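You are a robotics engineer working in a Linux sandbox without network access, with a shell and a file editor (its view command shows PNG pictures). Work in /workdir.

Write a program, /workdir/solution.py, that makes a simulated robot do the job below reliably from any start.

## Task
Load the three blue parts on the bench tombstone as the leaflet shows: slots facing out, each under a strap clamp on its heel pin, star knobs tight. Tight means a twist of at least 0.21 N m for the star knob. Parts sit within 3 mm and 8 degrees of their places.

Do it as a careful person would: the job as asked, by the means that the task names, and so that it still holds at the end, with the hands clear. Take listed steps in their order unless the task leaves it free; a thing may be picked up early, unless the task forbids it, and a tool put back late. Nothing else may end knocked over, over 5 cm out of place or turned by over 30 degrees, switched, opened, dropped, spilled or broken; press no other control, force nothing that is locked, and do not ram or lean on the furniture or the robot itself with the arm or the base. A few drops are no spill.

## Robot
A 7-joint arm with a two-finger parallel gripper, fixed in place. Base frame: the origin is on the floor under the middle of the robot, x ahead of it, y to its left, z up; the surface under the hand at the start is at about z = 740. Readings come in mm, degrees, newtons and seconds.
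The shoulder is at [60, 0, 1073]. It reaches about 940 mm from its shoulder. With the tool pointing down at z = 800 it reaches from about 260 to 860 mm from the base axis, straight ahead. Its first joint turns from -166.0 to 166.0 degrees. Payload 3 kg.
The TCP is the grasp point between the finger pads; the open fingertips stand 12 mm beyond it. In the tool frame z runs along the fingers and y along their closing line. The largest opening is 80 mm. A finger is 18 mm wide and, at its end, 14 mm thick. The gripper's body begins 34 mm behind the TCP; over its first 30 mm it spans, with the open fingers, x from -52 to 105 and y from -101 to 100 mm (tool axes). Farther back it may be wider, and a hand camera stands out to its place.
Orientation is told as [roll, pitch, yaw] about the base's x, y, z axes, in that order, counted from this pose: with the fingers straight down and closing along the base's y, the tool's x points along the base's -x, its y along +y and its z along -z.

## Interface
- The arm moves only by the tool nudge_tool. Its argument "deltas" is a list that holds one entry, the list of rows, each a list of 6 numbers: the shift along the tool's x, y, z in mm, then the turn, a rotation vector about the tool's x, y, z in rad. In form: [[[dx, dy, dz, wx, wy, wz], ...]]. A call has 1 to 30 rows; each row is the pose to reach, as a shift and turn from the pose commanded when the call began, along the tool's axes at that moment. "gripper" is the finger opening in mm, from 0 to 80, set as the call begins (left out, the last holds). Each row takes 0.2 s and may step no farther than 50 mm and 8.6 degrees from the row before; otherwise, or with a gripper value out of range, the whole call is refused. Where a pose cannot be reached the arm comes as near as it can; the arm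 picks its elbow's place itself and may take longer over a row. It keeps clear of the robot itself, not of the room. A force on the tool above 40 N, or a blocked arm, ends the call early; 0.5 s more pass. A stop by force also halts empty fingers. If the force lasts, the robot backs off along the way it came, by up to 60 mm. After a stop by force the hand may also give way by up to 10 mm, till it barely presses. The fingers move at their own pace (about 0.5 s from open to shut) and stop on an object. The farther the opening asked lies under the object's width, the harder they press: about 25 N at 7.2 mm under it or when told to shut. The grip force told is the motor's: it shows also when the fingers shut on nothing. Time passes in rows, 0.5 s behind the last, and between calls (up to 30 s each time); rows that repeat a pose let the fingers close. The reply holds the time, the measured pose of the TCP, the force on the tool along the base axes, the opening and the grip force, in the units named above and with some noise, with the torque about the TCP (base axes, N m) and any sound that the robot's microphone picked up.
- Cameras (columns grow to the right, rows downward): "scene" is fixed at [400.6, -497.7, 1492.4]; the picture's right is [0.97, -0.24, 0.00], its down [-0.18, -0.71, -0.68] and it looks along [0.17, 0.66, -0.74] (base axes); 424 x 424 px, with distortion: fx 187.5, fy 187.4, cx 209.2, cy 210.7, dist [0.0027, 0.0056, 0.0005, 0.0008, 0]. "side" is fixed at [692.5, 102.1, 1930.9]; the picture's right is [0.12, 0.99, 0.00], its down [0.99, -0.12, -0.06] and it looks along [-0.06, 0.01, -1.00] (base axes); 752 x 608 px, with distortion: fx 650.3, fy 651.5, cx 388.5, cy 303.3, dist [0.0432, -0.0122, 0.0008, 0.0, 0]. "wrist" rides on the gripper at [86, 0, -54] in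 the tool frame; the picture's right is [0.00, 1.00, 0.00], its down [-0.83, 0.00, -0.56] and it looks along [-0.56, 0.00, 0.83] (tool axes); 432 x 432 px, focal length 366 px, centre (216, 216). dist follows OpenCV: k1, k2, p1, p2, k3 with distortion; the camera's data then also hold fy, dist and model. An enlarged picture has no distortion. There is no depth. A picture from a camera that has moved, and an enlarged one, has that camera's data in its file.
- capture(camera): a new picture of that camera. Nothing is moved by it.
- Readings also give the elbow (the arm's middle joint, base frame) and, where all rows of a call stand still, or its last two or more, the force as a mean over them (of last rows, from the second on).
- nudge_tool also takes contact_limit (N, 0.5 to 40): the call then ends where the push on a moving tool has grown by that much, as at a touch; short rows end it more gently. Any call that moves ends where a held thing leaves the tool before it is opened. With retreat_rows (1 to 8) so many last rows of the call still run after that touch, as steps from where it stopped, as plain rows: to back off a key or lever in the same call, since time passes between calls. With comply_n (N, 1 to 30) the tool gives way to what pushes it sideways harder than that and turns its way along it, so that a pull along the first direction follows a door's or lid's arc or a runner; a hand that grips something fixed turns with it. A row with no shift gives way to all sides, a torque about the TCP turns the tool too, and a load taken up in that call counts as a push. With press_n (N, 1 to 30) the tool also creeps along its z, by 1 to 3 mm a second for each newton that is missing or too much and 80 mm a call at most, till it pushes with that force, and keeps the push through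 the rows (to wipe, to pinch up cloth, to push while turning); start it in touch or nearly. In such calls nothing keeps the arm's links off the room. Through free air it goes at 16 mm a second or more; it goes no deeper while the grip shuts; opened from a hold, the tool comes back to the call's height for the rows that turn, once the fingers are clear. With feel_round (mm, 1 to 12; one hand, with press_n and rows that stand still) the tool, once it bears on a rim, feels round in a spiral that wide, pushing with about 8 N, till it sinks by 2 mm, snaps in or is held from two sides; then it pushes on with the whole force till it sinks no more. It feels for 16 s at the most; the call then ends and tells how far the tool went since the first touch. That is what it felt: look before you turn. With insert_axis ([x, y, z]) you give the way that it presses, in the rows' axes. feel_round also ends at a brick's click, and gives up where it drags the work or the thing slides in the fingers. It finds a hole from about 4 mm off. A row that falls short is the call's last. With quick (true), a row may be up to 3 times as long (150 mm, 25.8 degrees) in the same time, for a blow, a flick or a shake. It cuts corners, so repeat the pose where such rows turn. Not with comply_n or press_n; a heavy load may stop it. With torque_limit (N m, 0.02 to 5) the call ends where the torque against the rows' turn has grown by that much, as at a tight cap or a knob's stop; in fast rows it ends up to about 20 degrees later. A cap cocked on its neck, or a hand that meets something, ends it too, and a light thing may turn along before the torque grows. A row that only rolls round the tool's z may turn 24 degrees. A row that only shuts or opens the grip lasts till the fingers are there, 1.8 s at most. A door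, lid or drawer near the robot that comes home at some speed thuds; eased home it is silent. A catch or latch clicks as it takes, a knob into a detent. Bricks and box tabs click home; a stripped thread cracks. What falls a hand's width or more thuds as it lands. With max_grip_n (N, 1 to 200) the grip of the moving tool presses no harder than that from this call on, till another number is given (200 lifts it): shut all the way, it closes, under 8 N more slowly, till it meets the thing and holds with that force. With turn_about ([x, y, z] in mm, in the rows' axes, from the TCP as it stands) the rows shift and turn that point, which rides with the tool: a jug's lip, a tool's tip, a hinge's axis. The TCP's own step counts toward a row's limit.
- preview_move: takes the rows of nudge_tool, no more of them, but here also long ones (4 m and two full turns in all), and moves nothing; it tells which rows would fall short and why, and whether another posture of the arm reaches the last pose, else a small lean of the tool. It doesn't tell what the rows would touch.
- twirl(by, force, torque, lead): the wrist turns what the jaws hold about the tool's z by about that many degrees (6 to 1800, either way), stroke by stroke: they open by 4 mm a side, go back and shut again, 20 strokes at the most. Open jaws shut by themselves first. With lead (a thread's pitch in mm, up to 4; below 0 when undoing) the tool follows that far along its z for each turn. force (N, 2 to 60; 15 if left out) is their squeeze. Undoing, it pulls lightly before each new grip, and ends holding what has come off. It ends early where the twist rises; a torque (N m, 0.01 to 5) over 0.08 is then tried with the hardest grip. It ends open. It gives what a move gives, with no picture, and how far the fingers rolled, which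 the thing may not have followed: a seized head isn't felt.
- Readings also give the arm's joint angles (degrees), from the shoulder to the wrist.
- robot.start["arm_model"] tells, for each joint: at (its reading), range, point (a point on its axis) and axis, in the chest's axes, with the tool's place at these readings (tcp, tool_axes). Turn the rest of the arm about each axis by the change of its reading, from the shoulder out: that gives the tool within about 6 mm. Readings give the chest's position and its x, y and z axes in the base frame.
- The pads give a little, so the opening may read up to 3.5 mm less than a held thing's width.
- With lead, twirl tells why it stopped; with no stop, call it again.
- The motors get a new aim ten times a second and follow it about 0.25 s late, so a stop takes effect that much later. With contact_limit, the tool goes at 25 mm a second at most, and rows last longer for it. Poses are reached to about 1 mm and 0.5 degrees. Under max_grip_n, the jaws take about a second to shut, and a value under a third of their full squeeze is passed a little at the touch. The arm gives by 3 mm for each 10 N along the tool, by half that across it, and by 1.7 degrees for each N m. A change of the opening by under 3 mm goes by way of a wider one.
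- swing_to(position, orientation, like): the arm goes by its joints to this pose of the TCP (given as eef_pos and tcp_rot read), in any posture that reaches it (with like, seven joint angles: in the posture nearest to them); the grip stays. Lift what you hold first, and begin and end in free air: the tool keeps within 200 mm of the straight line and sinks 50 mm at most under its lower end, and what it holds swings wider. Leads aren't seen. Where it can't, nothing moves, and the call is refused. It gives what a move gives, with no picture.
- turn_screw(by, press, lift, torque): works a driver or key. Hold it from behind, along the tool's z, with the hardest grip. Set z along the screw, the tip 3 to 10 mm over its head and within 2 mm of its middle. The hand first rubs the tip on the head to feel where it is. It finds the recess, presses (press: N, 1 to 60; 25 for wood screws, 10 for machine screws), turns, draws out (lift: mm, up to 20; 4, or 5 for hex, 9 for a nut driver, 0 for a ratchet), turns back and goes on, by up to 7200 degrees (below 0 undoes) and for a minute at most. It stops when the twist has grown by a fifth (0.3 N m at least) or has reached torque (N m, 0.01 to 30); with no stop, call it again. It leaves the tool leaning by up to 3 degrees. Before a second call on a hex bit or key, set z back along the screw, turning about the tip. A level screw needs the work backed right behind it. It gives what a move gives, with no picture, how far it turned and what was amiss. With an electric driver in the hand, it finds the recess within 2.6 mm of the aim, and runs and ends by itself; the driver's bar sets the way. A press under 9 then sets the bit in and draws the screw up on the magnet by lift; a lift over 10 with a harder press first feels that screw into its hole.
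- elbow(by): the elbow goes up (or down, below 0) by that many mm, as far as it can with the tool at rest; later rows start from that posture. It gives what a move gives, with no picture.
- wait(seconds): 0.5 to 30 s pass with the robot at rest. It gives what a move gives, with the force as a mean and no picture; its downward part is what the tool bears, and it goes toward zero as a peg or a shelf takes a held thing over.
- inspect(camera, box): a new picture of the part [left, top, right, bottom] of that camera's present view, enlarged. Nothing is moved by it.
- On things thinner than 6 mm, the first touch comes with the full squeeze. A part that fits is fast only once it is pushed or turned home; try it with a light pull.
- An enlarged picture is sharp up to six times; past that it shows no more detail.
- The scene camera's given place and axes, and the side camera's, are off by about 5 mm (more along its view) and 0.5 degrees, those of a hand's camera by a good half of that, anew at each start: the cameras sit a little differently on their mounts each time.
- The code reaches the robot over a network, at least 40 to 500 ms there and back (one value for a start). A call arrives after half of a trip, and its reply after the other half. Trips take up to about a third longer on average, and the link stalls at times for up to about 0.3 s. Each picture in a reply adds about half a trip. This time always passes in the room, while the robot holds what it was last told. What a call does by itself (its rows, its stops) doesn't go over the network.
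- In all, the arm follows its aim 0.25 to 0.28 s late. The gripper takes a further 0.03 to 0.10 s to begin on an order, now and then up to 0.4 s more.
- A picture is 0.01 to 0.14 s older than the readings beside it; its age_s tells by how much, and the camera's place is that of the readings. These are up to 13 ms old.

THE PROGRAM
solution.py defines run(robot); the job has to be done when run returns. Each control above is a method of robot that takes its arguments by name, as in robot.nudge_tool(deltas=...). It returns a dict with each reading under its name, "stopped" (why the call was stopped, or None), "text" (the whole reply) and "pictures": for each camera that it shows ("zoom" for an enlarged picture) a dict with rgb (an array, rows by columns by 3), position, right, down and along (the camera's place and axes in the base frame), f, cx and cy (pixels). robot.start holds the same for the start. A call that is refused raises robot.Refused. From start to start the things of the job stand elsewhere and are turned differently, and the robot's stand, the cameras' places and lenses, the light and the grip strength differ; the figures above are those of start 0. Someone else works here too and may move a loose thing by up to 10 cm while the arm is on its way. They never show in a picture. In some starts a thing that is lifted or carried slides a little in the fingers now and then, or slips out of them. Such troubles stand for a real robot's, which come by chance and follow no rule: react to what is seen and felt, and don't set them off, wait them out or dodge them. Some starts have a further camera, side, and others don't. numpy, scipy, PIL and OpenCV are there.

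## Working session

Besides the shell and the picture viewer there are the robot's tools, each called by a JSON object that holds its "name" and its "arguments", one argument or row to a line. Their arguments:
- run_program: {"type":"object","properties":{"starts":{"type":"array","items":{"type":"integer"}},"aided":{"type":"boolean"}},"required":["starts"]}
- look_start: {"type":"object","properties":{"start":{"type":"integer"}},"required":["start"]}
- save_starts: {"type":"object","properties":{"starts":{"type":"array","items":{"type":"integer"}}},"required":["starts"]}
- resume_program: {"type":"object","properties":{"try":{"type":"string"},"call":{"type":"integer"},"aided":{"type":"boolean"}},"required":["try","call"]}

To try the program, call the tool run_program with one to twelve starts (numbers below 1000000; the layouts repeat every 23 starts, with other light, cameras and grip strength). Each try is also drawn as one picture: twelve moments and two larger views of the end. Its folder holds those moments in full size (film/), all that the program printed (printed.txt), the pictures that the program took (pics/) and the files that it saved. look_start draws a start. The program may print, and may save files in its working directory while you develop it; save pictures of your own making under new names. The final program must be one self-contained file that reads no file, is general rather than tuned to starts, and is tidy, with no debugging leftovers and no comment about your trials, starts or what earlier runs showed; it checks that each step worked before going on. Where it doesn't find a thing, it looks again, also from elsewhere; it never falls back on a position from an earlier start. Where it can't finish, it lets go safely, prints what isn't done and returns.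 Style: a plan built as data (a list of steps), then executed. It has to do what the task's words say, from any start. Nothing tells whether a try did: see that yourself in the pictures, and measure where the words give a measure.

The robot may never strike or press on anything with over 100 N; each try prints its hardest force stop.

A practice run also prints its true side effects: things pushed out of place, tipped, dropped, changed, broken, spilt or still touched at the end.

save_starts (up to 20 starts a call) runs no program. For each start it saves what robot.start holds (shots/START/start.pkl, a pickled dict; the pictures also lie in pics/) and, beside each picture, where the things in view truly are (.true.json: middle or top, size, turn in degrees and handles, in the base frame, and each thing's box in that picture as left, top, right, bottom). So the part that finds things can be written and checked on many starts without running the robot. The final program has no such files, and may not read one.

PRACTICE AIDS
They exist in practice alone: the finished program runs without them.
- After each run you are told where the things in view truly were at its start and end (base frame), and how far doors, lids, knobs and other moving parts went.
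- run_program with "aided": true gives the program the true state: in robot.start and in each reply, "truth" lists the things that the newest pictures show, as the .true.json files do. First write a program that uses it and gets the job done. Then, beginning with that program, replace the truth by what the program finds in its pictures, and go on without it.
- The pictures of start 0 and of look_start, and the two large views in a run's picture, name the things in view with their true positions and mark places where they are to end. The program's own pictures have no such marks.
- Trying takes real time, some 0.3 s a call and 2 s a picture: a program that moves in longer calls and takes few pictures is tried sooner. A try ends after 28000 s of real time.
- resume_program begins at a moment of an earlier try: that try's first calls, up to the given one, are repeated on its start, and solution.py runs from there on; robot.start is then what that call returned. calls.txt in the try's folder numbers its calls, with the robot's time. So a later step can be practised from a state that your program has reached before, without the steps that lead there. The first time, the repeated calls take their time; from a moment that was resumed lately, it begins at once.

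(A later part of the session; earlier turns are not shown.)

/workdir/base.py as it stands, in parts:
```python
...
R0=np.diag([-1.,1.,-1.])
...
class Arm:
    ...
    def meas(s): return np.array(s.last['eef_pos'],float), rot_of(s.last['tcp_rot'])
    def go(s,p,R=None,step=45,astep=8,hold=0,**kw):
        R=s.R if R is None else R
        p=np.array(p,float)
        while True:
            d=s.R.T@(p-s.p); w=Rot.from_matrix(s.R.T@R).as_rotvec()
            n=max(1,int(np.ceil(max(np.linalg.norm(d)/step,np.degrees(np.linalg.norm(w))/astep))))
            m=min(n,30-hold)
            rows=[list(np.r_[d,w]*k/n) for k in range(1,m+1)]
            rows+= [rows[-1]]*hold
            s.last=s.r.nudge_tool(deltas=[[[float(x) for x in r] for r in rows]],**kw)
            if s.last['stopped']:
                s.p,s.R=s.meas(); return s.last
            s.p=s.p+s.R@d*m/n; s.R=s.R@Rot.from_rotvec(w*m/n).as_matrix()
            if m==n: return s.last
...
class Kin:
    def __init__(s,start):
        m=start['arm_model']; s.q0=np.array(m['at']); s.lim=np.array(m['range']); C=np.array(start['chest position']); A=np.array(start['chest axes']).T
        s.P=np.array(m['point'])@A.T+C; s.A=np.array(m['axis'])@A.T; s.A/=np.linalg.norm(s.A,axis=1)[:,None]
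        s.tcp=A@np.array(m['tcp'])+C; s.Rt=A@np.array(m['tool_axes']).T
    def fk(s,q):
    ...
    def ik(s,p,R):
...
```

View /workdir/v/a.png

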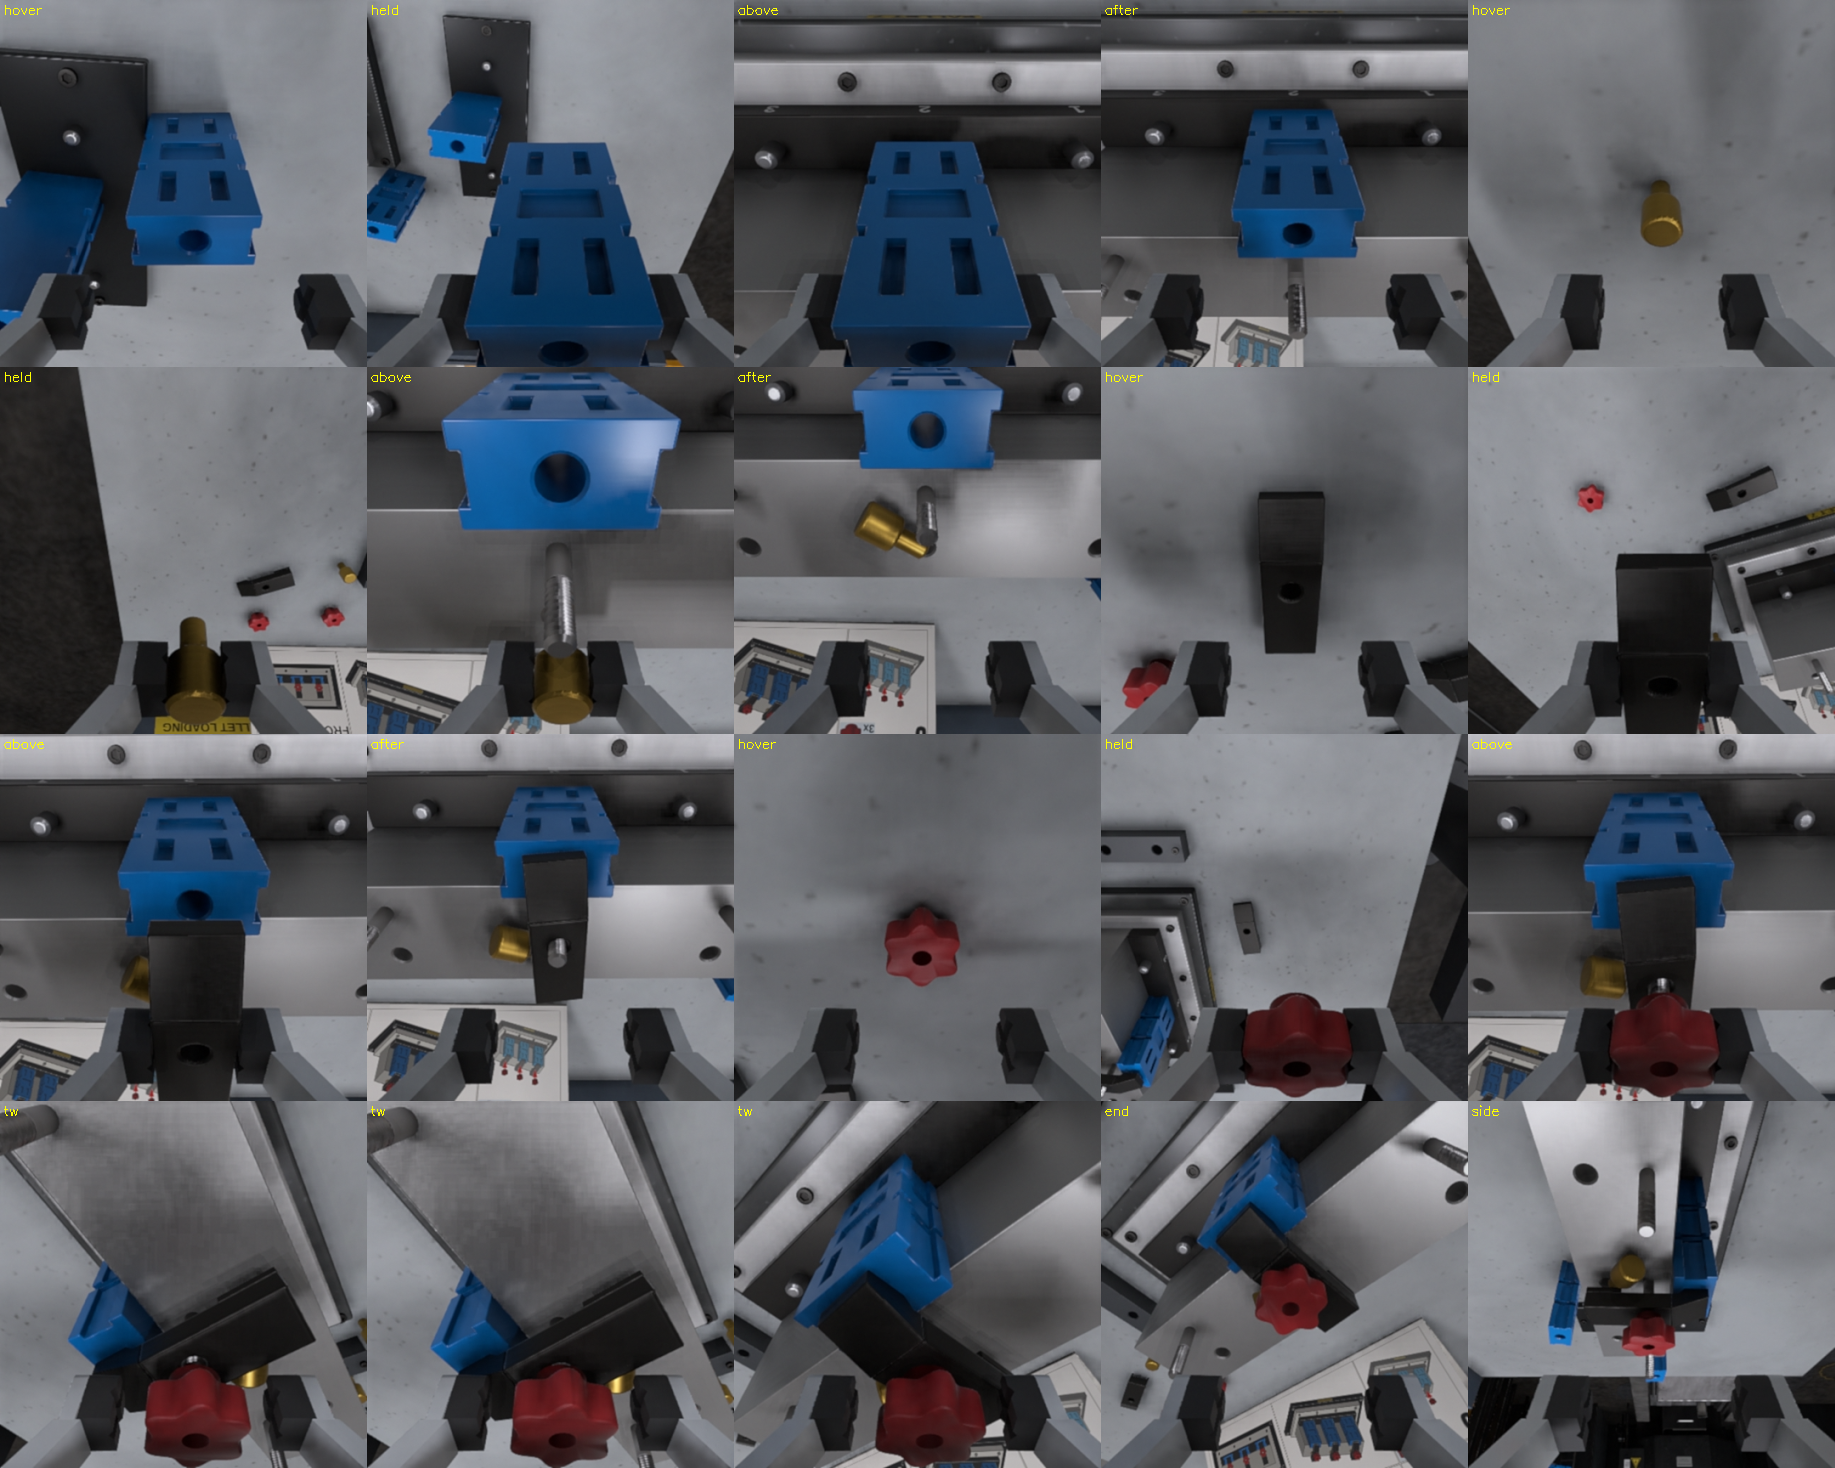

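```bash
cd /workdir; tail -16 runs/009_start0/log.txt | cut -c1-200; grep -n twirl runs/009_start0/calls.txt
cat > solution.py <<'E'
exec(open('/workdir/base.py').read())
def run(robot):
    a=Arm(robot); K=Kin(robot.start); L=open('log.txt','w')
    p=np.array([560,110,1000.]); q,e=K.ik(p,R0)
    a.last=robot.swing_to(position=p.tolist(),orientation=[0,0,0],like=q.tolist()); a.p,a.R=p,R0
    def show(n): print(n,(a.meas()[0]-a.p).round(1).tolist(),a.last['tcp_rot'],file=L,end=' | ')
    def seq(n,d,k,**kw):
        print(n,file=L,end=': ')
        for i in range(k):
            a.go(a.p+d,**kw); print(*(a.meas()[0]-a.p).round(1).tolist(),file=L,end=' | ')
        print(a.last['tcp_rot'],file=L)
    seq('zero',[0,0,0],3)
    seq('z-3',[0,0,-3],8); seq('z-1',[0,0,-1],8); seq('z-.3',[0,0,-.3],8)
    seq('x.3',[.3,0,0],8); seq('y.3',[0,.3,0],8); seq('y-.3',[0,-.3,0],8); seq('y.1',[0,.1,0],8)
    seq('z-3 cl',[0,0,-3],8,contact_limit=5); seq('z-3 hold',[0,0,-3],8,hold=3)
    seq('z+20',[0,0,20],4); seq('z-20 slow',[0,0,-20],4,step=2); seq('z+20 hold',[0,0,20],4,hold=4)
    seq('z-3 comply',[0,0,-3],6,comply_n=2)
    print('swing',file=L,end=': ')
    for i in range(8):
        a.p=a.p+[0,0,-3]; a.last=robot.swing_to(position=a.p.tolist(),orientation=[0,0,0]); print(*(a.meas()[0]-a.p).round(1).tolist(),file=L,end=' | ')
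E
```

```text
strokes: 6
twirl [665.7, 110.4, 931.1] [0.5, -0.4, -41.0] [-1.3, -0.1, 0.9] [-0.01, 0.03, 0.01] 48.8 0.1  {'mean force': [0.07, 0.45, -0.2], 'fingers rolled': 700.0, 'strokes': 6}
clock: 286.6
eef_pos: [665.7, 110.4, 931.1]
tcp_rot: [0.5, -0.4, -41.0]
ft_force: [-1.3, -0.1, 0.9]
mean force: [0.07, 0.45, -0.2]
wrist_torque: [-0.01, 0.03, 0.01]
gripper_width: 48.8
finger_force: 0.1
joint angles: [18.5, 20.9, -8.6, 112.5, 4.2, 46.3, 48.6]
elbow: [244.4, 45.7, 1335.7]
chest position: [-0.0, -0.1, 1073.1]
chest axes: [[1.0, 0.0, 0.0], [0.0, 1.0, 0.0], [0.0, 0.0, 1.0]]
fingers rolled: 700.0
strokes: 6
65:65 160.4 s twirl
67:67 223.3 s twirl
69:69 286.6 s twirl
```

{"name": "run_program", "arguments": {
  "starts": [0]
}}

```text
start 0: the program ran to its end; ended at 97 s after 102 calls; force stops 0; side effects: none; picture: runs/010_start0/film.png
truly, at the start (base frame, mm): blue part middle [780.0, 286.0, 792.0], turned -103.0 degrees; heel pin middle [759.0, -91.0, 757.0], turned -56.0 degrees; strap clamp middle [505.0, 1.0, 748.0], turned 7.0 degrees; blue part middle [611.0, 483.0, 792.0], turned -86.0 degrees; heel pin middle [541.0, -400.0, 757.0], turned 15.0 degrees; strap clamp middle [404.0, -79.0, 748.0], turned -110.0 degrees; blue part middle [658.0, 397.0, 804.0], turned 86.0 degrees; heel pin middle [724.0, -172.0, 757.0], turned 29.0 degrees; strap clamp middle [755.0, -279.0, 748.0], turned 22.0 degrees; star knob middle [820.0, -163.0, 750.0], turned -80.0 degrees; star knob middle [831.0, -280.0, 750.0], turned -17.0 degrees; star knob middle [448.0, -176.0, 750.0], turned -90.0 degrees
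truly, at the end (base frame, mm): blue part middle [780.0, 286.0, 792.0], turned -103.0 degrees; heel pin middle [759.0, -91.0, 757.0], turned -56.0 degrees; strap clamp middle [505.0, 1.0, 748.0], turned 7.0 degrees; blue part middle [611.0, 483.0, 792.0], turned -86.0 degrees; heel pin middle [541.0, -400.0, 757.0], turned 15.0 degrees; strap clamp middle [404.0, -79.0, 748.0], turned -110.0 degrees; blue part middle [658.0, 397.0, 804.0], turned 86.0 degrees; heel pin middle [724.0, -172.0, 757.0], turned 29.0 degrees; strap clamp middle [755.0, -279.0, 748.0], turned 22.0 degrees; star knob middle [820.0, -163.0, 750.0], turned -80.0 degrees; star knob middle [831.0, -280.0, 750.0], turned -17.0 degrees; star knob middle [448.0, -176.0, 750.0], turned -90.0 degrees
```

```bash
cd /workdir; cat $(ls -d runs/* | tail -1)/log.txt
```

```text
zero: 0.1 -0.4 0.2 | 0.2 -0.3 0.1 | 0.2 -0.3 0.2 | [0.0, 0.0, 0.0]
z-3: 0.1 -0.2 -0.7 | 0.2 0.0 -0.3 | 0.8 0.8 -0.4 | 1.0 0.8 0.2 | 0.7 0.7 -0.1 | 1.0 1.5 -0.6 | 0.9 1.5 -0.4 | 1.0 1.6 0.0 | [0.0, 0.0, 0.0]
z-1: 0.5 0.4 0.2 | 0.5 0.3 -0.3 | 0.5 0.4 -0.2 | -0.1 1.4 -0.5 | 0.7 1.4 -0.6 | 0.4 0.1 -0.5 | 1.0 -0.1 -1.1 | 0.5 -0.9 -0.9 | [0.0, 0.0, 0.0]
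z-.3: 0.5 -0.9 -0.7 | 0.5 -0.9 -0.4 | -0.2 0.5 -0.2 | -0.2 0.4 -0.8 | 0.8 0.1 -0.5 | 0.7 0.2 -0.2 | 0.7 0.2 0.1 | 0.7 0.2 0.4 | [0.0, 0.0, 0.0]
x.3: 0.4 0.2 0.4 | 1.2 0.0 0.5 | 0.9 -0.2 0.3 | 0.6 -0.2 0.3 | 0.4 1.1 0.3 | 0.0 -0.1 -0.6 | -0.3 0.0 -0.5 | -0.4 0.8 -0.6 | [0.0, 0.0, 0.0]
y.3: -0.4 0.5 -0.6 | -0.4 0.2 -0.6 | -0.6 0.0 0.6 | -0.1 0.5 0.4 | -0.1 0.1 0.4 | -0.1 -0.2 0.4 | -0.5 -0.2 -0.7 | -0.5 -0.5 -0.6 | [0.0, 0.0, 0.0]
y-.3: -0.5 -0.2 -0.6 | -0.5 0.1 -0.6 | 0.7 -0.1 -0.5 | 0.7 0.2 -0.5 | 0.7 0.5 -0.5 | 0.6 -0.2 -0.7 | 0.7 0.2 -0.7 | 0.7 0.5 -0.7 | [0.0, 0.0, 0.0]
y.1: 0.7 0.4 -0.7 | 0.6 0.2 0.6 | -0.7 -0.5 0.4 | -0.1 0.0 0.9 | -0.2 -0.4 1.0 | 0.3 0.4 1.0 | 0.2 0.2 1.0 | -0.1 0.0 -0.3 | [0.0, 0.0, 0.0]
z-3 cl: 0.1 -0.1 0.9 | -0.1 0.0 0.7 | -0.1 0.0 0.4 | 0.2 0.0 -0.2 | 0.1 -0.1 -0.4 | 0.1 -0.1 -0.4 | 0.4 1.0 -0.9 | 0.2 -0.3 -0.6 | [0.0, 0.0, 0.0]
z-3 hold: 0.3 -0.2 -0.4 | 0.3 -0.1 -0.6 | 0.4 -0.4 -0.6 | 0.5 -1.2 -0.1 | -0.1 0.4 -0.2 | -0.2 0.4 -0.4 | -0.1 0.3 0.1 | -0.1 0.2 0.3 | [0.0, 0.0, 0.0]
z+20: -0.3 0.2 -1.6 | 0.7 0.9 -0.6 | 1.0 2.2 -0.6 | 0.0 0.4 0.2 | [0.0, 0.0, 0.0]
z-20 slow: 0.5 0.1 -0.1 | -0.6 -0.6 0.7 | 0.1 0.7 1.2 | -0.6 0.1 1.1 | [0.0, 0.0, 0.0]
z+20 hold: -0.3 -1.0 0.8 | 0.7 -0.3 0.2 | 0.8 -1.2 0.5 | 0.3 -2.2 0.6 | [0.0, 0.0, 0.0]
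z-3 comply: 0.2 -2.2 0.1 | 0.4 -2.1 0.6 | 0.5 -2.1 0.9 | 0.7 -2.1 0.4 | 0.4 -2.2 0.1 | 0.6 -1.9 1.1 | [0.0, 0.0, 0.0]
swing: -0.2 0.1 -0.0 | -0.1 -0.3 -0.6 | -0.2 -0.3 0.1 | -0.3 -0.3 -0.1 | -0.4 -0.1 0.1 | -0.2 -0.3 -0.2 | -0.4 -0.2 -0.3 | -0.2 -0.4 0.4 | 
```

```bash
cd /workdir; mkdir -p src
cat > src/s1_geometry.py <<'E'
"""Load three blue parts on the bench tombstone: parts, heel pins, strap clamps, star knobs.

Everything is found with the wrist camera, by fitting known shapes to its pictures.
Lengths are in mm and angles in degrees. A pose is a 4 x 4 matrix.
"""
from dataclasses import dataclass, field

import cv2
import numpy as np
from scipy.ndimage import map_coordinates
from scipy.spatial.transform import Rotation


class Trouble(Exception):
    """Something did not go as planned; the caller may look again and retry."""


# ---------------------------------------------------------------- poses and boxes

X, Y, Z = np.eye(3)


def pose(rotation=None, position=(0, 0, 0)):
    T = np.eye(4)
    if rotation is not None:
        T[:3, :3] = rotation
    T[:3, 3] = position
    return T


def shift(*position):
    return pose(None, np.ravel(position))


def turn(axis, degrees=1.0):
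    return pose(Rotation.from_rotvec(np.radians(degrees) * np.asarray(axis, float)).as_matrix())


def inverse(T):
    return np.linalg.inv(T)


def moved(T, points):
    return np.asarray(points, float) @ T[:3, :3].T + T[:3, 3]


def turned_in_place(T, rotation):
    """T turned about its own origin by a rotation given in the outer frame."""
    return pose(rotation[:3, :3] @ T[:3, :3], T[:3, 3])


def rotation_vector(R):
    return Rotation.from_matrix(R[..., :3, :3]).as_rotvec(degrees=True)


def unit(v):
    return v / np.maximum(np.linalg.norm(v, axis=-1, keepdims=True), 1e-9)


def angle_between(a, b):
    return np.degrees(np.arccos(np.clip(np.sum(unit(a) * unit(b), -1), -1, 1)))


def swing_onto(a, b):
    """The shortest rotation that takes direction a to direction b."""
    axis = np.cross(a, b)
    if np.linalg.norm(axis) < 1e-6:
        axis = np.cross(a, X if abs(a[0]) < 0.7 else Y)
    return turn(unit(axis), angle_between(a, b))


def heading(v):
    return np.degrees(np.arctan2(v[1], v[0]))


def distance(A, B):
    return float(np.linalg.norm(A[:3, 3] - B[:3, 3]))


def between(A, B, share):
    rotation = turn(rotation_vector(B[:3, :3] @ A[:3, :3].T), share)
    return shift(share * (B[:3, 3] - A[:3, 3])) @ turned_in_place(A, rotation)


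CORNERS = np.array([[x, y, z] for x in (-1, 1) for y in (-1, 1) for z in (-1, 1)], float)


class Boxes:
    """Oriented boxes: frames (..., n, 4, 4) and half sizes (n, 3)."""

    def __init__(self, frames=np.zeros((0, 4, 4)), halves=np.zeros((0, 3))):
        self.frames, self.halves = frames, halves

    @staticmethod
    def spanning(*spans):
        """Boxes from rows of (x0, x1, y0, y1, z0, z1)."""
        spans = np.array(spans, float).reshape(-1, 3, 2)
        return Boxes(np.array([shift(s.mean(1)) for s in spans]), np.abs(spans[..., 1] - spans[..., 0]) / 2)

    def __add__(self, other):
        return Boxes(np.concatenate([self.frames, other.frames], -3), np.concatenate([self.halves, other.halves]))

    def __getitem__(self, index):
        return Boxes(self.frames[..., index, :, :], self.halves[index])

    def at(self, T):
        return Boxes(T[..., None, :, :] @ self.frames, self.halves)

    def grown(self, margin):
        return Boxes(self.frames, self.halves + margin)

    def corners(self):
        local = CORNERS * self.halves[:, None]
        return local @ np.swapaxes(self.frames[..., :3, :3], -1, -2) + self.frames[..., None, :3, 3]

    def gaps(self, others, enough=40.0):
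        """For each box, a lower bound of its distance to the nearest of the others."""
        frames = self.frames.reshape(-1, 4, 4)
        halves = np.broadcast_to(self.halves, self.frames.shape[:-2] + (3,)).reshape(-1, 3)
        result = np.full(len(frames), enough)
        for frame, half in zip(others.frames, others.halves):
            offset = (frames[:, :3, 3] - frame[:3, 3]) @ frame[:3, :3]
            outside = np.linalg.norm(np.maximum(np.abs(offset) - half, 0), axis=1)
            near = np.flatnonzero(outside - np.linalg.norm(halves, axis=1) < result)
            if not len(near):
                continue
            own = np.swapaxes(frames[near, :3, :3], 1, 2) @ frame[:3, :3]
            crossed = unit(np.cross(own[:, :, None], np.eye(3)).reshape(-1, 9, 3) + 1e-6 * Z)
            axes = np.concatenate([np.broadcast_to(np.eye(3), own.shape), own, crossed], 1)
            apart = np.abs(axes @ offset[near, :, None])[..., 0] - np.abs(axes) @ half
            apart -= (np.abs(axes @ np.swapaxes(own, 1, 2)) @ halves[near, :, None])[..., 0]
            result[near] = np.minimum(result[near], apart.max(1))
        return result.reshape(self.frames.shape[:-2])

    def entries(self, origin, targets):
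        """Where the lines from origin (0) through the targets (1) first enter a box."""
        if not len(self.halves):
            return np.full(len(targets), np.inf)
        axes = self.frames[:, :3, :3]
        start = (origin - self.frames[:, None, :3, 3]) @ axes
        way = (targets - origin) @ axes + 1e-9
        low, high = (-self.halves[:, None] - start) / way, (self.halves[:, None] - start) / way
        enter, leave = np.minimum(low, high).max(2), np.maximum(low, high).min(2)
        return np.where((enter < leave) & (enter > 0), enter, np.inf).min(0)


def ring(radius, z, count=24):
    angles = np.linspace(0, 2 * np.pi, count, endpoint=False)
    return np.c_[radius * np.cos(angles), radius * np.sin(angles), np.full(count, z)]


def lathe(*profile):
    return np.vstack([ring(radius, z) for radius, z in profile])


def extruded(half_width, *profile):
    return np.array([[x, y, z] for x in (-half_width, half_width) for y, z in profile], float)


# ---------------------------------------------------------------- the hand

DOWN = pose(np.diag([-1.0, 1.0, -1.0]))
CAMERA_MOUNT = pose(np.array([[0, 1, 0], [-0.8272, 0, -0.5619], [-0.5619, 0, 0.8272]]).T, (86, 0, -54))
CAMERA_PITCH = 34.2
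FINGERTIP = 12.0
FULL_OPENING = 80.0
HAND_BODY = (Boxes.spanning((-21, 21, -101, 101, -50, -34), (-32, 32, -104, 104, -126, -50),
                            (-52, -20, -17, 17, -77, -37), (30, 80, -6, 6, -96, -60),
                            (-46, 46, -46, 46, -265, -100), (-45, 45, -102, -40, -148, -102))
             + Boxes.spanning((-16, 16, -16, 16, -25, 5)).at(CAMERA_MOUNT))


def fingers(opening):
    spans = []
    for side in (-1, 1):
        inner = side * opening / 2
        spans += [(-9.5, 9.5, inner, inner + side * 14, -12, FINGERTIP),
                  (-10.5, 10.5, inner + side * 5, inner + side * 26, -36, -12)]
    return Boxes.spanning(*spans)


# ---------------------------------------------------------------- the bench
# The bench frame has its origin on the table under the middle of the tombstone's
# loading face; x runs into the tombstone and z up.

TABLE_HEIGHT = 740.0
STATIONS = (90.0, 0.0, -90.0)
BLOCK_TOP, LEDGE_TOP, DOWEL_TOP, STUD_TOP = 147.0, 58.0, 72.0, 186.0
DOWEL_X, STUD_X, HOLE_X = -14.7, 15.8, 45.8

BLOCK = Boxes.spanning((0, 65.6, -134.4, 134.4, 0, BLOCK_TOP))
LEDGE = Boxes.spanning((-36, 0, -134.4, 134.4, 0, LEDGE_TOP))
PLATE = Boxes.spanning((-61, 89.6, -150.6, 150.6, 0, 38))
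DARK_PLATES = Boxes.spanning((-80, 100, -174.8, 174.8, 0, 20), (-80.4, 100, -251.3, -219.6, 0, 21.5),
                             (-84, 143, 256, 344, 0, 12))
DOWELS = Boxes.spanning(*[(DOWEL_X - 6, DOWEL_X + 6, y - 6, y + 6, LEDGE_TOP, DOWEL_TOP) for y in STATIONS])
STUDS = Boxes.spanning(*[(STUD_X - 4, STUD_X + 4, y - 4, y + 4, BLOCK_TOP, STUD_TOP) for y in STATIONS])
PEGS = Boxes.spanning(*[(x - 6, x + 6, 294, 306, 12, 26) for x in (-40, 30, 100)])
SCREW_HEADS = Boxes.spanning((-56, -45, -141, 141, 38, 42))
FIXTURE = BLOCK + LEDGE + PLATE + DARK_PLATES
TABLE = Boxes.spanning((-2000, 2000, -2000, 2000, -60, 0))
E
cat > src/s2_arm.py <<'E'


# ---------------------------------------------------------------- the arm

def tool_pose(reading):
    rotation = Rotation.from_euler("xyz", reading["tcp_rot"], degrees=True).as_matrix()
    return pose(rotation @ DOWN[:3, :3], reading["eef_pos"])


class Kinematics:
    """The arm's joints and links, for many postures at once."""

    JOINT_MARGIN = 4.0
    STRAIGHTEST_ELBOW = 36.0

    def __init__(self, start):
        model = start["arm_model"]
        chest = pose(np.array(start["chest axes"]).T, start["chest position"])
        self.rest = np.array(model["at"])
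        self.points = moved(chest, model["point"])
        self.axes = unit(np.array(model["axis"]) @ chest[:3, :3].T)
        self.tool = chest @ pose(np.array(model["tool_axes"]).T, model["tcp"])
        self.shoulder = self.points[1]
        self.low, self.high = (np.array(model["range"]) + [self.JOINT_MARGIN, -self.JOINT_MARGIN]).T
        self.low[3] = self.STRAIGHTEST_ELBOW

    def forward(self, joints):
        """Tool poses, and each joint's point and axis, for postures (n, 7)."""
        T = np.tile(np.eye(4), (len(joints), 1, 1))
        points, axes = [], []
        for point, axis, angles in zip(self.points, self.axes, np.radians(joints - self.rest).T):
            points.append(T[:, :3, :3] @ point + T[:, :3, 3])
            axes.append(T[:, :3, :3] @ axis)
            step = np.tile(np.eye(4), (len(joints), 1, 1))
            step[:, :3, :3] = Rotation.from_rotvec(angles[:, None] * axis).as_matrix()
            step[:, :3, 3] = point - step[:, :3, :3] @ point
            T = T @ step
        return T @ self.tool, np.stack(points, 1), np.stack(axes, 1)

    def solve(self, tools, seeds=None):
        """Postures for tool poses (n, 4, 4), elbow up or near the seeds, and which are reached."""
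        if seeds is None:
            bearing = heading((tools[:, :3, 3] - self.shoulder).T)
            upright = tools[:, :3, 1] - tools[:, :3, 2] * (tools[:, 2, 1] / (tools[:, 2, 2] - 1))[:, None]
            roll = bearing - heading(upright.T) + 90
            middle = (self.low[6] + self.high[6]) / 2
            joints = np.tile([0.0, 25, 0, 100, 0, 55, 0], (len(tools), 1))
            joints[:, 0], joints[:, 6] = bearing, (roll - middle + 180) % 360 - 180 + middle
            rounds, centring = 36, 24
        else:
            joints = np.array(np.broadcast_to(seeds, (len(tools), 7)), float)
            rounds, centring = 14, 0
        for count in range(rounds):
            now, points, axes = self.forward(joints)
            error = np.c_[(tools[:, :3, 3] - now[:, :3, 3]) / 300,
                          np.radians(rotation_vector(tools @ inverse(now)))]
            rates = np.concatenate([np.cross(axes, now[:, None, :3, 3] - points) / 300, axes], 2)
            rates[(joints <= self.low) | (joints >= self.high)] *= 0.15
            spread = rates @ np.linalg.inv(np.swapaxes(rates, 1, 2) @ rates + 1e-4 * np.eye(6))
            wish = np.zeros_like(joints)
            wish[:, 2] = -0.3 * np.radians(joints[:, 2]) * (count < centring)
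            step = wish + (spread @ (error - (wish[:, None] @ rates)[:, 0])[..., None])[..., 0]
            step *= np.minimum(1, 0.35 / (np.abs(step).max(1, keepdims=True) + 1e-9))
            joints = np.clip(joints + np.degrees(step), self.low, self.high)
        return joints, np.abs(error).max(1) < 1e-3

    def links(self, joints):
        """Boxes round the wrist and the forearm."""
        _, points, axes = self.forward(joints)
        frames = np.tile(np.eye(4), (2, len(joints), 1, 1))
        for frame, along in zip(frames, (axes[:, 4], axes[:, 6])):
            frame[:, :3] = np.stack([np.cross(axes[:, 5], along), axes[:, 5], along, points[:, 5]], 2)
        forearm = Boxes.spanning((-52, 52, -52, 128, -130, 52), (-62, 62, -62, 100, -400, -130))
        return forearm.at(frames[0]) + Boxes.spanning((-90, 90, -48, 48, -55, 55)).at(frames[1])


class Arm:
    """The robot's controls, in terms of tool poses."""

    def __init__(self, robot):
        self.robot = robot
        self.kinematics = Kinematics(robot.start)
        self.note(robot.start)
        self.aim = self.tool

    def note(self, reading):
        self.reading = reading
        self.tool = tool_pose(reading)
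        self.joints = np.array(reading["joint angles"])
        self.opening = reading["gripper_width"]
        self.stopped = reading["stopped"]

    def swing(self, tool, joints=None):
        """Go through free air by the joints; this also lands more exactly than a nudge."""
        angles = Rotation.from_matrix(tool[:3, :3] @ DOWN[:3, :3]).as_euler("xyz", degrees=True)
        like = self.joints if joints is None else joints
        try:
            self.note(self.robot.swing_to(position=tool[:3, 3].tolist(), orientation=angles.tolist(),
                                          like=like.tolist()))
        except self.robot.Refused as refusal:
            raise Trouble(f"the arm finds no way ({refusal})") from None
        self.aim = self.tool if self.stopped else tool
        if self.stopped:
            raise Trouble(f"the arm was stopped on its way ({self.stopped})")

    def line(self, tool, step=30.0, rest=0, **options):
        """Go straight to a pose; tell whether the way was free."""
        while True:
            way = inverse(self.aim) @ tool
            whole = np.r_[way[:3, 3], np.radians(rotation_vector(way))]
            count = int(max(np.linalg.norm(whole[:3]) / step, np.linalg.norm(whole[3:]) / 0.1)) + 1
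            now = min(count, 30 - rest)
            rows = [(whole * min(k + 1, now) / count).tolist() for k in range(now + rest)]
            self.note(self.robot.nudge_tool(deltas=[rows], **options))
            self.aim = between(self.aim, tool, now / count)
            if self.stopped or distance(self.aim, self.tool) > 8:
                self.aim = self.tool
                return False
            if now == count:
                return True

    def grip(self, opening):
        self.line(self.aim, rest=2, gripper=float(np.clip(opening, 0, FULL_OPENING)))

    def call(self, control, **arguments):
        """Use a control that leaves the tool in a place of its own choosing."""
        self.note(getattr(self.robot, control)(**arguments))
        self.aim = self.tool
        return self.reading

    def stand(self, rows=3, **options):
        return self.call("nudge_tool", deltas=[[[0.0] * 6] * rows], **options)


def looking_at(point, range_, yaw, slant):
    """The tool pose whose camera sees a point from that far, slanted from straight above."""
    tool = turn(Z, yaw) @ turn(Y, CAMERA_PITCH - slant) @ DOWN
    camera = tool @ CAMERA_MOUNT
    return shift(point - camera[:3, 2] * range_ - camera[:3, 3]) @ tool
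E
cat > src/s3_camera.py <<'E'


# ---------------------------------------------------------------- pictures

class View:
    """One picture of the wrist camera, with the tool's pose and opening at that time."""

    def __init__(self, camera, picture, opening):
        self.camera = camera
        self.rgb = picture["rgb"].astype(np.float32)
        self.size = np.array(self.rgb.shape[1::-1])
        self.focal = picture["f"]
        self.centre = np.array([picture["cx"], picture["cy"]])
        axes = Rotation.from_matrix(np.c_[picture["right"], picture["down"], picture["along"]]).as_matrix()
        self.told = pose(axes, picture["position"])
        self.opening = opening
        self.maps = {}
        self.place()

    def place(self):
        """Work out the poses of tool and camera from the present calibration."""
        told = shift(self.camera.bias[:3]) @ turned_in_place(self.told, turn(self.camera.bias[3:]))
        self.tool = told @ inverse(CAMERA_MOUNT)
        self.frame = told @ self.camera.correction
        self.eye = self.frame[:3, 3]
        self.hand = fingers(self.opening).grown(1.5).at(self.tool)

    def local(self, points):
        return (points - self.eye) @ self.frame[:3, :3]

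    def project(self, points):
        local = self.local(points)
        return self.centre + self.focal * local[..., :2] / np.maximum(local[..., 2:], 1)

    def rays(self, pixels):
        flat = (np.asarray(pixels, float) - self.centre) / self.focal
        return np.concatenate([flat, np.ones_like(flat[..., :1])], -1) @ self.frame[:3, :3].T

    def scale(self, point):
        """Pixels per mm at a point."""
        return self.focal / max(self.local(point)[2], 1)

    def shows(self, pixels, border=2):
        return np.all((pixels > border) & (pixels < self.size - border), -1)

    def sees(self, points, boxes):
        """Which points are in the picture with none of the boxes or fingers before them."""
        return self.shows(self.project(points)) & ((boxes + self.hand).entries(self.eye, points) > 0.995)

    def map(self, colour):
        """How much each pixel is of a colour: about 0 on the bare table and 1 on a thing."""
        if colour not in self.maps:
            smooth = cv2.GaussianBlur(self.rgb, (0, 0), 0.6) / self.camera.white
            red, green, blue = np.moveaxis(smooth, 2, 0)
            grey = smooth.mean(2)
            if colour == "dark":
                strength = (1 - grey / np.percentile(grey, 75)) / 0.8
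            else:
                excess = {"blue": (blue - np.maximum(red, 0.8 * green)) / 0.9,
                          "red": (red - 1.3 * green + 0.3 * blue) / 1.0,
                          "gold": (np.minimum(green, red) - blue) / 0.5}[colour]
                strength = excess / (grey + 10)
            self.maps[colour] = strength
        return self.maps[colour]

    def sample(self, image, pixels):
        return map_coordinates(image, [pixels[..., 1] - 0.5, pixels[..., 0] - 0.5], order=1, mode="nearest")

    def edges(self, image, pixels, normals, reach, either_way=False):
        """How far along each normal the image falls most steeply, and by how much."""
        step = max(0.5, reach / 10)
        offsets = np.arange(-np.ceil(reach / step) - 2, np.ceil(reach / step) + 3) * step
        line = pixels[:, None] + offsets[:, None] * normals[:, None]
        aside = normals[:, None, ::-1] * [1, -1]
        profile = self.sample(image, line + aside * np.array([-1, 0, 1])[:, None, None, None]).mean(0)
        fall = profile[:, :-2] - profile[:, 2:]
        if either_way:
            fall = np.abs(fall)
        peaks = (fall[:, 1:-1] >= fall[:, :-2]) & (fall[:, 1:-1] >= fall[:, 2:])
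        best = np.argmax(peaks * fall[:, 1:-1] / (1 + (offsets[2:-2] / reach) ** 2), 1) + 1
        rows = np.arange(len(best))
        before, peak, after = fall[rows, best - 1], fall[rows, best], fall[rows, best + 1]
        fine = np.clip(0.5 * (before - after) / np.minimum(before - 2 * peak + after, -1e-6), -1, 1)
        height = np.where(peaks[rows, best - 1], peak + 0.5 * (before + after), 0)
        return offsets[best + 1] + step * fine, height

    def rates(self, points, normals):
        """How far each point's image moves along its normal per mm that the point moves."""
        local = self.local(points)
        across = np.c_[normals, -np.sum(normals * local[:, :2], 1) / local[:, 2]]
        return self.focal / local[:, 2:] * across @ self.frame[:3, :3].T

    def outline(self, pieces, spacing):
        """Points on the outline of a body made of convex pieces, and the outward normals."""
        hulls = []
        for piece in pieces:
            flat = self.project(piece)
            order = cv2.convexHull(flat.astype(np.float32), returnPoints=False).ravel()
            if len(order) > 2:
                sides = np.roll(flat[order], -1, 0) - flat[order]
                hulls.append((piece[order], flat[order], unit(sides[:, ::-1] * [1, -1]), np.linalg.norm(sides, axis=1)))
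        points, normals = [np.zeros((0, 3))], [np.zeros((0, 2))]
        for hull in hulls:
            corners, _, outward, lengths = hull
            ends = np.cumsum(lengths)
            along = np.arange(0.5, min(ends[-1] / spacing, 150)) * max(spacing, ends[-1] / 150)
            side = np.minimum(np.searchsorted(ends, along), len(ends) - 1)
            share = (ends[side] - along) / np.maximum(lengths[side], 1e-6)
            found = corners[(side + 1) % len(corners)] * (1 - share[:, None]) + corners[side] * share[:, None]
            beyond = self.project(found) + 0.3 * outward[side]
            free = np.ones(len(found), bool)
            for other in hulls:
                if other is not hull:
                    free &= (beyond @ other[2].T - np.sum(other[1] * other[2], 1)).max(1) > 0
            points.append(found[free])
            normals.append(outward[side][free])
        return np.vstack(points), np.vstack(normals)

    def silhouette(self, pieces):
        mask = np.zeros(self.rgb.shape[:2], np.uint8)
        for piece in pieces:
            if self.local(piece)[:, 2].min() > 5:
                hull = cv2.convexHull((self.project(piece) - 0.5).astype(np.float32))
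                cv2.fillConvexPoly(mask, np.round(hull * 8).astype(np.int32), 1, shift=3)
        return mask


class Camera:
    """The wrist camera. Its told pose is a little off, both on its mount and in the room."""

    def __init__(self, arm):
        self.arm = arm
        first = arm.robot.start["pictures"]["wrist"]
        self.focal, self.size = first["f"], first["rgb"].shape[0]
        self.correction = np.eye(4)
        self.bias = np.zeros(6)
        self.white = np.ones(3)
        self.misreadings = []

    def take(self, point=None, span=None):
        """A picture; with a point, one enlarged to about that many mm round it."""
        box = None
        if point is not None:
            local = moved(inverse(self.arm.tool @ CAMERA_MOUNT @ self.correction), point)
            half = int(max(self.focal * span / local[2], self.size / 5) / 2)
            if half < 0.42 * self.size:
                middle = np.clip(self.size / 2 + self.focal * local[:2] / local[2], half, self.size - half)
                box = np.r_[middle - half, middle + half].astype(int).tolist()
        if box:
            picture = self.arm.robot.inspect(camera="wrist", box=box)["pictures"]["zoom"]
        else:
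            picture = self.arm.robot.capture(camera="wrist")["pictures"]["wrist"]
        view = View(self, picture, self.arm.opening)
        expected = self.arm.tool @ CAMERA_MOUNT
        self.misreadings.append(np.r_[expected[:3, 3] - view.told[:3, 3], rotation_vector(expected @ inverse(view.told))])
        return view

    def balance(self, views):
        """Take the room's bias from the tool's readings, and white from the grey bench."""
        self.bias = np.mean(self.misreadings, 0)
        pixels = np.vstack([view.rgb[::4, ::4].reshape(-1, 3) for view in views])
        grey = pixels.mean(1)
        bright = pixels[grey > np.percentile(grey, 50)]
        self.white = np.median(bright / bright.mean(1, keepdims=True), 0)
        for view in views:
            view.maps.clear()
            view.place()


# ---------------------------------------------------------------- finding the tombstone

def guess_bench(view):
    """Match the plan of the tombstone's dark plates with a picture taken from above."""
    cell, cells, half = 5.0, 200, 72
    ray = view.rays(view.centre)
    level = TABLE_HEIGHT + 18
    corner = view.eye + ray * (level - view.eye[2]) / ray[2] - [cell * cells / 2, cell * cells / 2, 0]
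    grid = corner + cell * np.stack([*np.meshgrid(np.arange(cells), np.arange(cells)), np.zeros((cells, cells))], -1)
    seen = view.sees(grid.reshape(-1, 3), Boxes()).reshape(cells, cells)
    plan = ((np.clip(view.sample(view.map("dark"), view.project(grid)), 0.1, 0.7) - 0.4) / 0.3 * seen).astype(np.float32)

    pattern = np.zeros((2 * half + 1, 2 * half + 1), np.float32)
    hidden = Boxes.spanning((-10, 125, -160, 160, 0, 0))
    for boxes, value in ((DARK_PLATES.grown(18), -1), (DARK_PLATES, 1), (PLATE, -1), (LEDGE, 1), (hidden, 0)):
        for corners in boxes.corners():
            low, high = (np.round(c[:2] / cell).astype(int) + half for c in (corners.min(0), corners.max(0)))
            pattern[low[1]:high[1], low[0]:high[0]] = value
    best = (-np.inf, None)
    for yaw in range(-180, 180, 3):
        turned = cv2.warpAffine(pattern, cv2.getRotationMatrix2D((half, half), -yaw, 1), pattern.shape)
        match = cv2.filter2D(plan, -1, turned, borderType=cv2.BORDER_CONSTANT) / np.abs(pattern).sum()
        _, score, _, (column, row) = cv2.minMaxLoc(match)
        if score > best[0]:
            best = (score, shift(*grid[row, column, :2], TABLE_HEIGHT) @ turn(Z, yaw))
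    return best


def fixture_marks():
    """Points on the tombstone's sharp edges, outward directions, and which are rims of dark discs."""
    marks = []
    for box, count in ((BLOCK, 24), (PLATE, 10)):
        top = box.corners()[0][[1, 5, 7, 3]]
        for start, end in zip(top, np.roll(top, -1, 0)):
            shares = np.linspace(0.05, 0.95, count if start[0] == end[0] else count // 2)
            marks += [[*(start + s * (end - start)), *unit(np.cross(end - start, Z)), 0] for s in shares]
    discs = [(HOLE_X, y, BLOCK_TOP, 5.7, 20) for y in STATIONS] + [(-50.2, y, 40.9, 5.3, 10) for y in (-135, -45, 45, 135)]
    for x, y, z, radius, count in discs:
        marks += [[*(out * radius + [x, y, z]), *out, 1] for out in ring(1, 0, count)]
    marks = np.array(marks)
    return marks[:, :3], marks[:, 3:6], marks[:, 6] > 0


def fit_bench(views, bench, reaches, calibrate=False):
    """Fit the bench's pose, and if asked the camera's mount, to the tombstone's edges.

    Returns the pose and the share of the expected edges that were found."""
    camera = views[0].camera
    marks, outward, disc = fixture_marks()
    for reach in reaches:
        rows, misses, weights = [], [], []
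        for view in views:
            dark = view.map("dark")
            points = moved(bench, marks)
            along = unit(view.project(moved(bench, marks + 0.1 * np.cross(Z, outward))) - view.project(points))
            normals = along[:, ::-1] * [-1, 1]
            groups = [(points[disc], normals[disc], False, 1.0), (points[~disc], normals[~disc], True, 0.7),
                      (*view.outline(DARK_PLATES.at(bench).corners(), 12), False, 0.3)]
            for points, normals, either_way, trust in groups:
                seen = view.sees(points, FIXTURE.grown(-0.6).at(bench))
                points, normals = points[seen], normals[seen]
                if not len(points):
                    continue
                miss, height = view.edges(dark, view.project(points), normals, reach, either_way)
                rates = view.rates(points, normals)
                own = -rates @ view.frame[:3, :3]
                spin = np.cross(points - bench[:3, 3], rates)[:, 2:]
                rows.append(np.c_[rates, np.radians(spin), own, np.radians(np.cross(view.local(points), own))])
                misses.append(miss)
                weights.append(trust * (height > 0.06))
        if not rows:
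            return bench, 0.0
        rows, misses, weights = np.vstack(rows), np.concatenate(misses), np.concatenate(weights)
        stiffness = np.diag([1e-3, 1e-3, 0.02, 1e-3] + [0.02 if calibrate else 1e9] * 6)
        change = np.zeros(10)
        for _ in range(4):
            weighted = rows.T * weights / (1 + ((misses - rows @ change) / (reach / 4)) ** 2)
            change = np.linalg.solve(weighted @ rows + stiffness, weighted @ misses)
        bench = shift(change[:3]) @ bench @ turn(Z, change[3])
        camera.correction = camera.correction @ shift(change[4:7]) @ turn(change[7:])
        for view in views:
            view.place()
    return bench, float(np.mean((weights > 0) & (np.abs(misses - rows @ change) < 1)))
E
cat > src/dev.py <<'E'


# ==== development only: record every call for offline replay ====
import pickle as _pickle, time as _time
_run = run
class _Recorder:
    def __init__(self, robot):
        self._r = robot; self.start = robot.start; self.Refused = robot.Refused
        self._f = open('rec.pkl', 'wb'); self._put(('start', {}, robot.start))
    def _put(self, x):
        _pickle.dump(x, self._f); self._f.flush()
    def __getattr__(self, name):
        def f(**kw):
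            try: r = getattr(self._r, name)(**kw)
            except self.Refused as e:
                self._put((name, kw, str(e))); raise
            self._put((name, kw, r)); return r
        return f
def run(robot):
    _run(_Recorder(robot))
E
cat > build.py <<'E'
import sys,glob
# build.py [dev] [extra files...]
parts=sorted(glob.glob('/workdir/src/s[0-9]_*.py'))
s=''.join(open(p).read() for p in parts)
open('/workdir/lib.py','w').write(s)
for p in sys.argv[2:]: s+='\n\n'+open(p).read()
if len(sys.argv)>1 and sys.argv[1]=='dev': s+=open('/workdir/src/dev.py').read()
if len(sys.argv)>1: open('/workdir/solution.py','w').write(s)
E
python3 build.py; cat > t1.py <<'E'
from lib import *
import pickle,time
D=pickle.load(open('runs/005_start0/data.pkl','rb'))
class R: start=pickle.load(open('shots/0/start.pkl','rb'))
arm=Arm(R); cam=Camera(arm)
V=[]
for d in D[:15]:
    v=View(cam,d['pic'],80); V.append(v)
    e=tool_pose(dict(eef_pos=d['eef'],tcp_rot=d['rot']))@CAMERA_MOUNT
    cam.misreadings.append(np.r_[e[:3,3]-v.told[:3,3],rotation_vector(e@inverse(v.told))])
cam.balance(V); print(cam.bias.round(2),cam.white)
for i in (0,1,4,11):
    t=time.time(); s,b=guess_bench(V[i]); b2,q=fit_bench([V[i]],b,(10,6,4,3,2)); print(round(s,2),b[:3,3].round(),heading(b[:3,0]).round(),b2[:3,3].round(1),heading(b2[:3,0]).round(1),q,time.time()-t)
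for S in (range(15),(0,3,10,5),(1,4,11,12),(2,5,9,12,7)):
    cam.correction=np.eye(4)
    for v in V: v.place()
    b,q=fit_bench([V[i] for i in S],b2,(10,8,6,4,3,2,1.5,1.5),True); print(b[:3,3].round(2),heading(b[:3,0]).round(2),q,cam.correction[:3,3].round(2),rotation_vector(cam.correction).round(2))
K=arm.kinematics
T=np.array([looking_at(np.array([60+r,0,740.]),540,y,s) for r in (450,600,750) for y in (0,90,180,-90) for s in (0,15)])
t=time.time();q,ok=K.solve(T);print(time.time()-t,ok.reshape(3,4,2).astype(int).tolist())
E
python3 t1.py
```

```text
[-1.01  0.97  0.23 -0.09 -0.03  0.03] [0.97794116 0.9927273  1.029106  ]
0.33 [658. 117. 740.] 0.0 [651.9 114.3 737.6] 0.1 0.8215613382899628 0.36847472190856934
0.32 [650. 119. 740.] 0.0 [650.6 114.3 736.7] 0.0 0.8745519713261649 0.36287474632263184
0.34 [652. 114. 740.] 0.0 [654.4 109.5 736.7] 0.1 0.9335664335664335 0.35596179962158203
0.3 [646. 120. 740.] 0.0 [646.3 109.9 736.7] 0.2 0.8863636363636364 0.357698917388916
[650.34 109.95 740.14] 0.05 0.8722933070866141 [-3.23 -1.   -3.18] [-0.15 -0.14  0.05]
[650.25 110.03 740.27] 0.16 0.8450578806767587 [-3.68 -0.67 -3.3 ] [-0.12 -0.08 -0.04]
[650.26 109.84 740.82] 0.28 0.896404109589041 [-3.12 -1.09 -4.13] [-0.18 -0.16 -0.17]
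[650.32 109.99 740.96] 0.12 0.9144587433762301 [-3.28 -0.69 -3.98] [-0.14 -0.12 -0.01]
0.015235185623168945 [[[1, 1], [1, 1], [1, 1], [1, 1]], [[0, 1], [1, 1], [1, 1], [1, 1]], [[0, 0], [0, 0], [1, 0], [0, 0]]]
```

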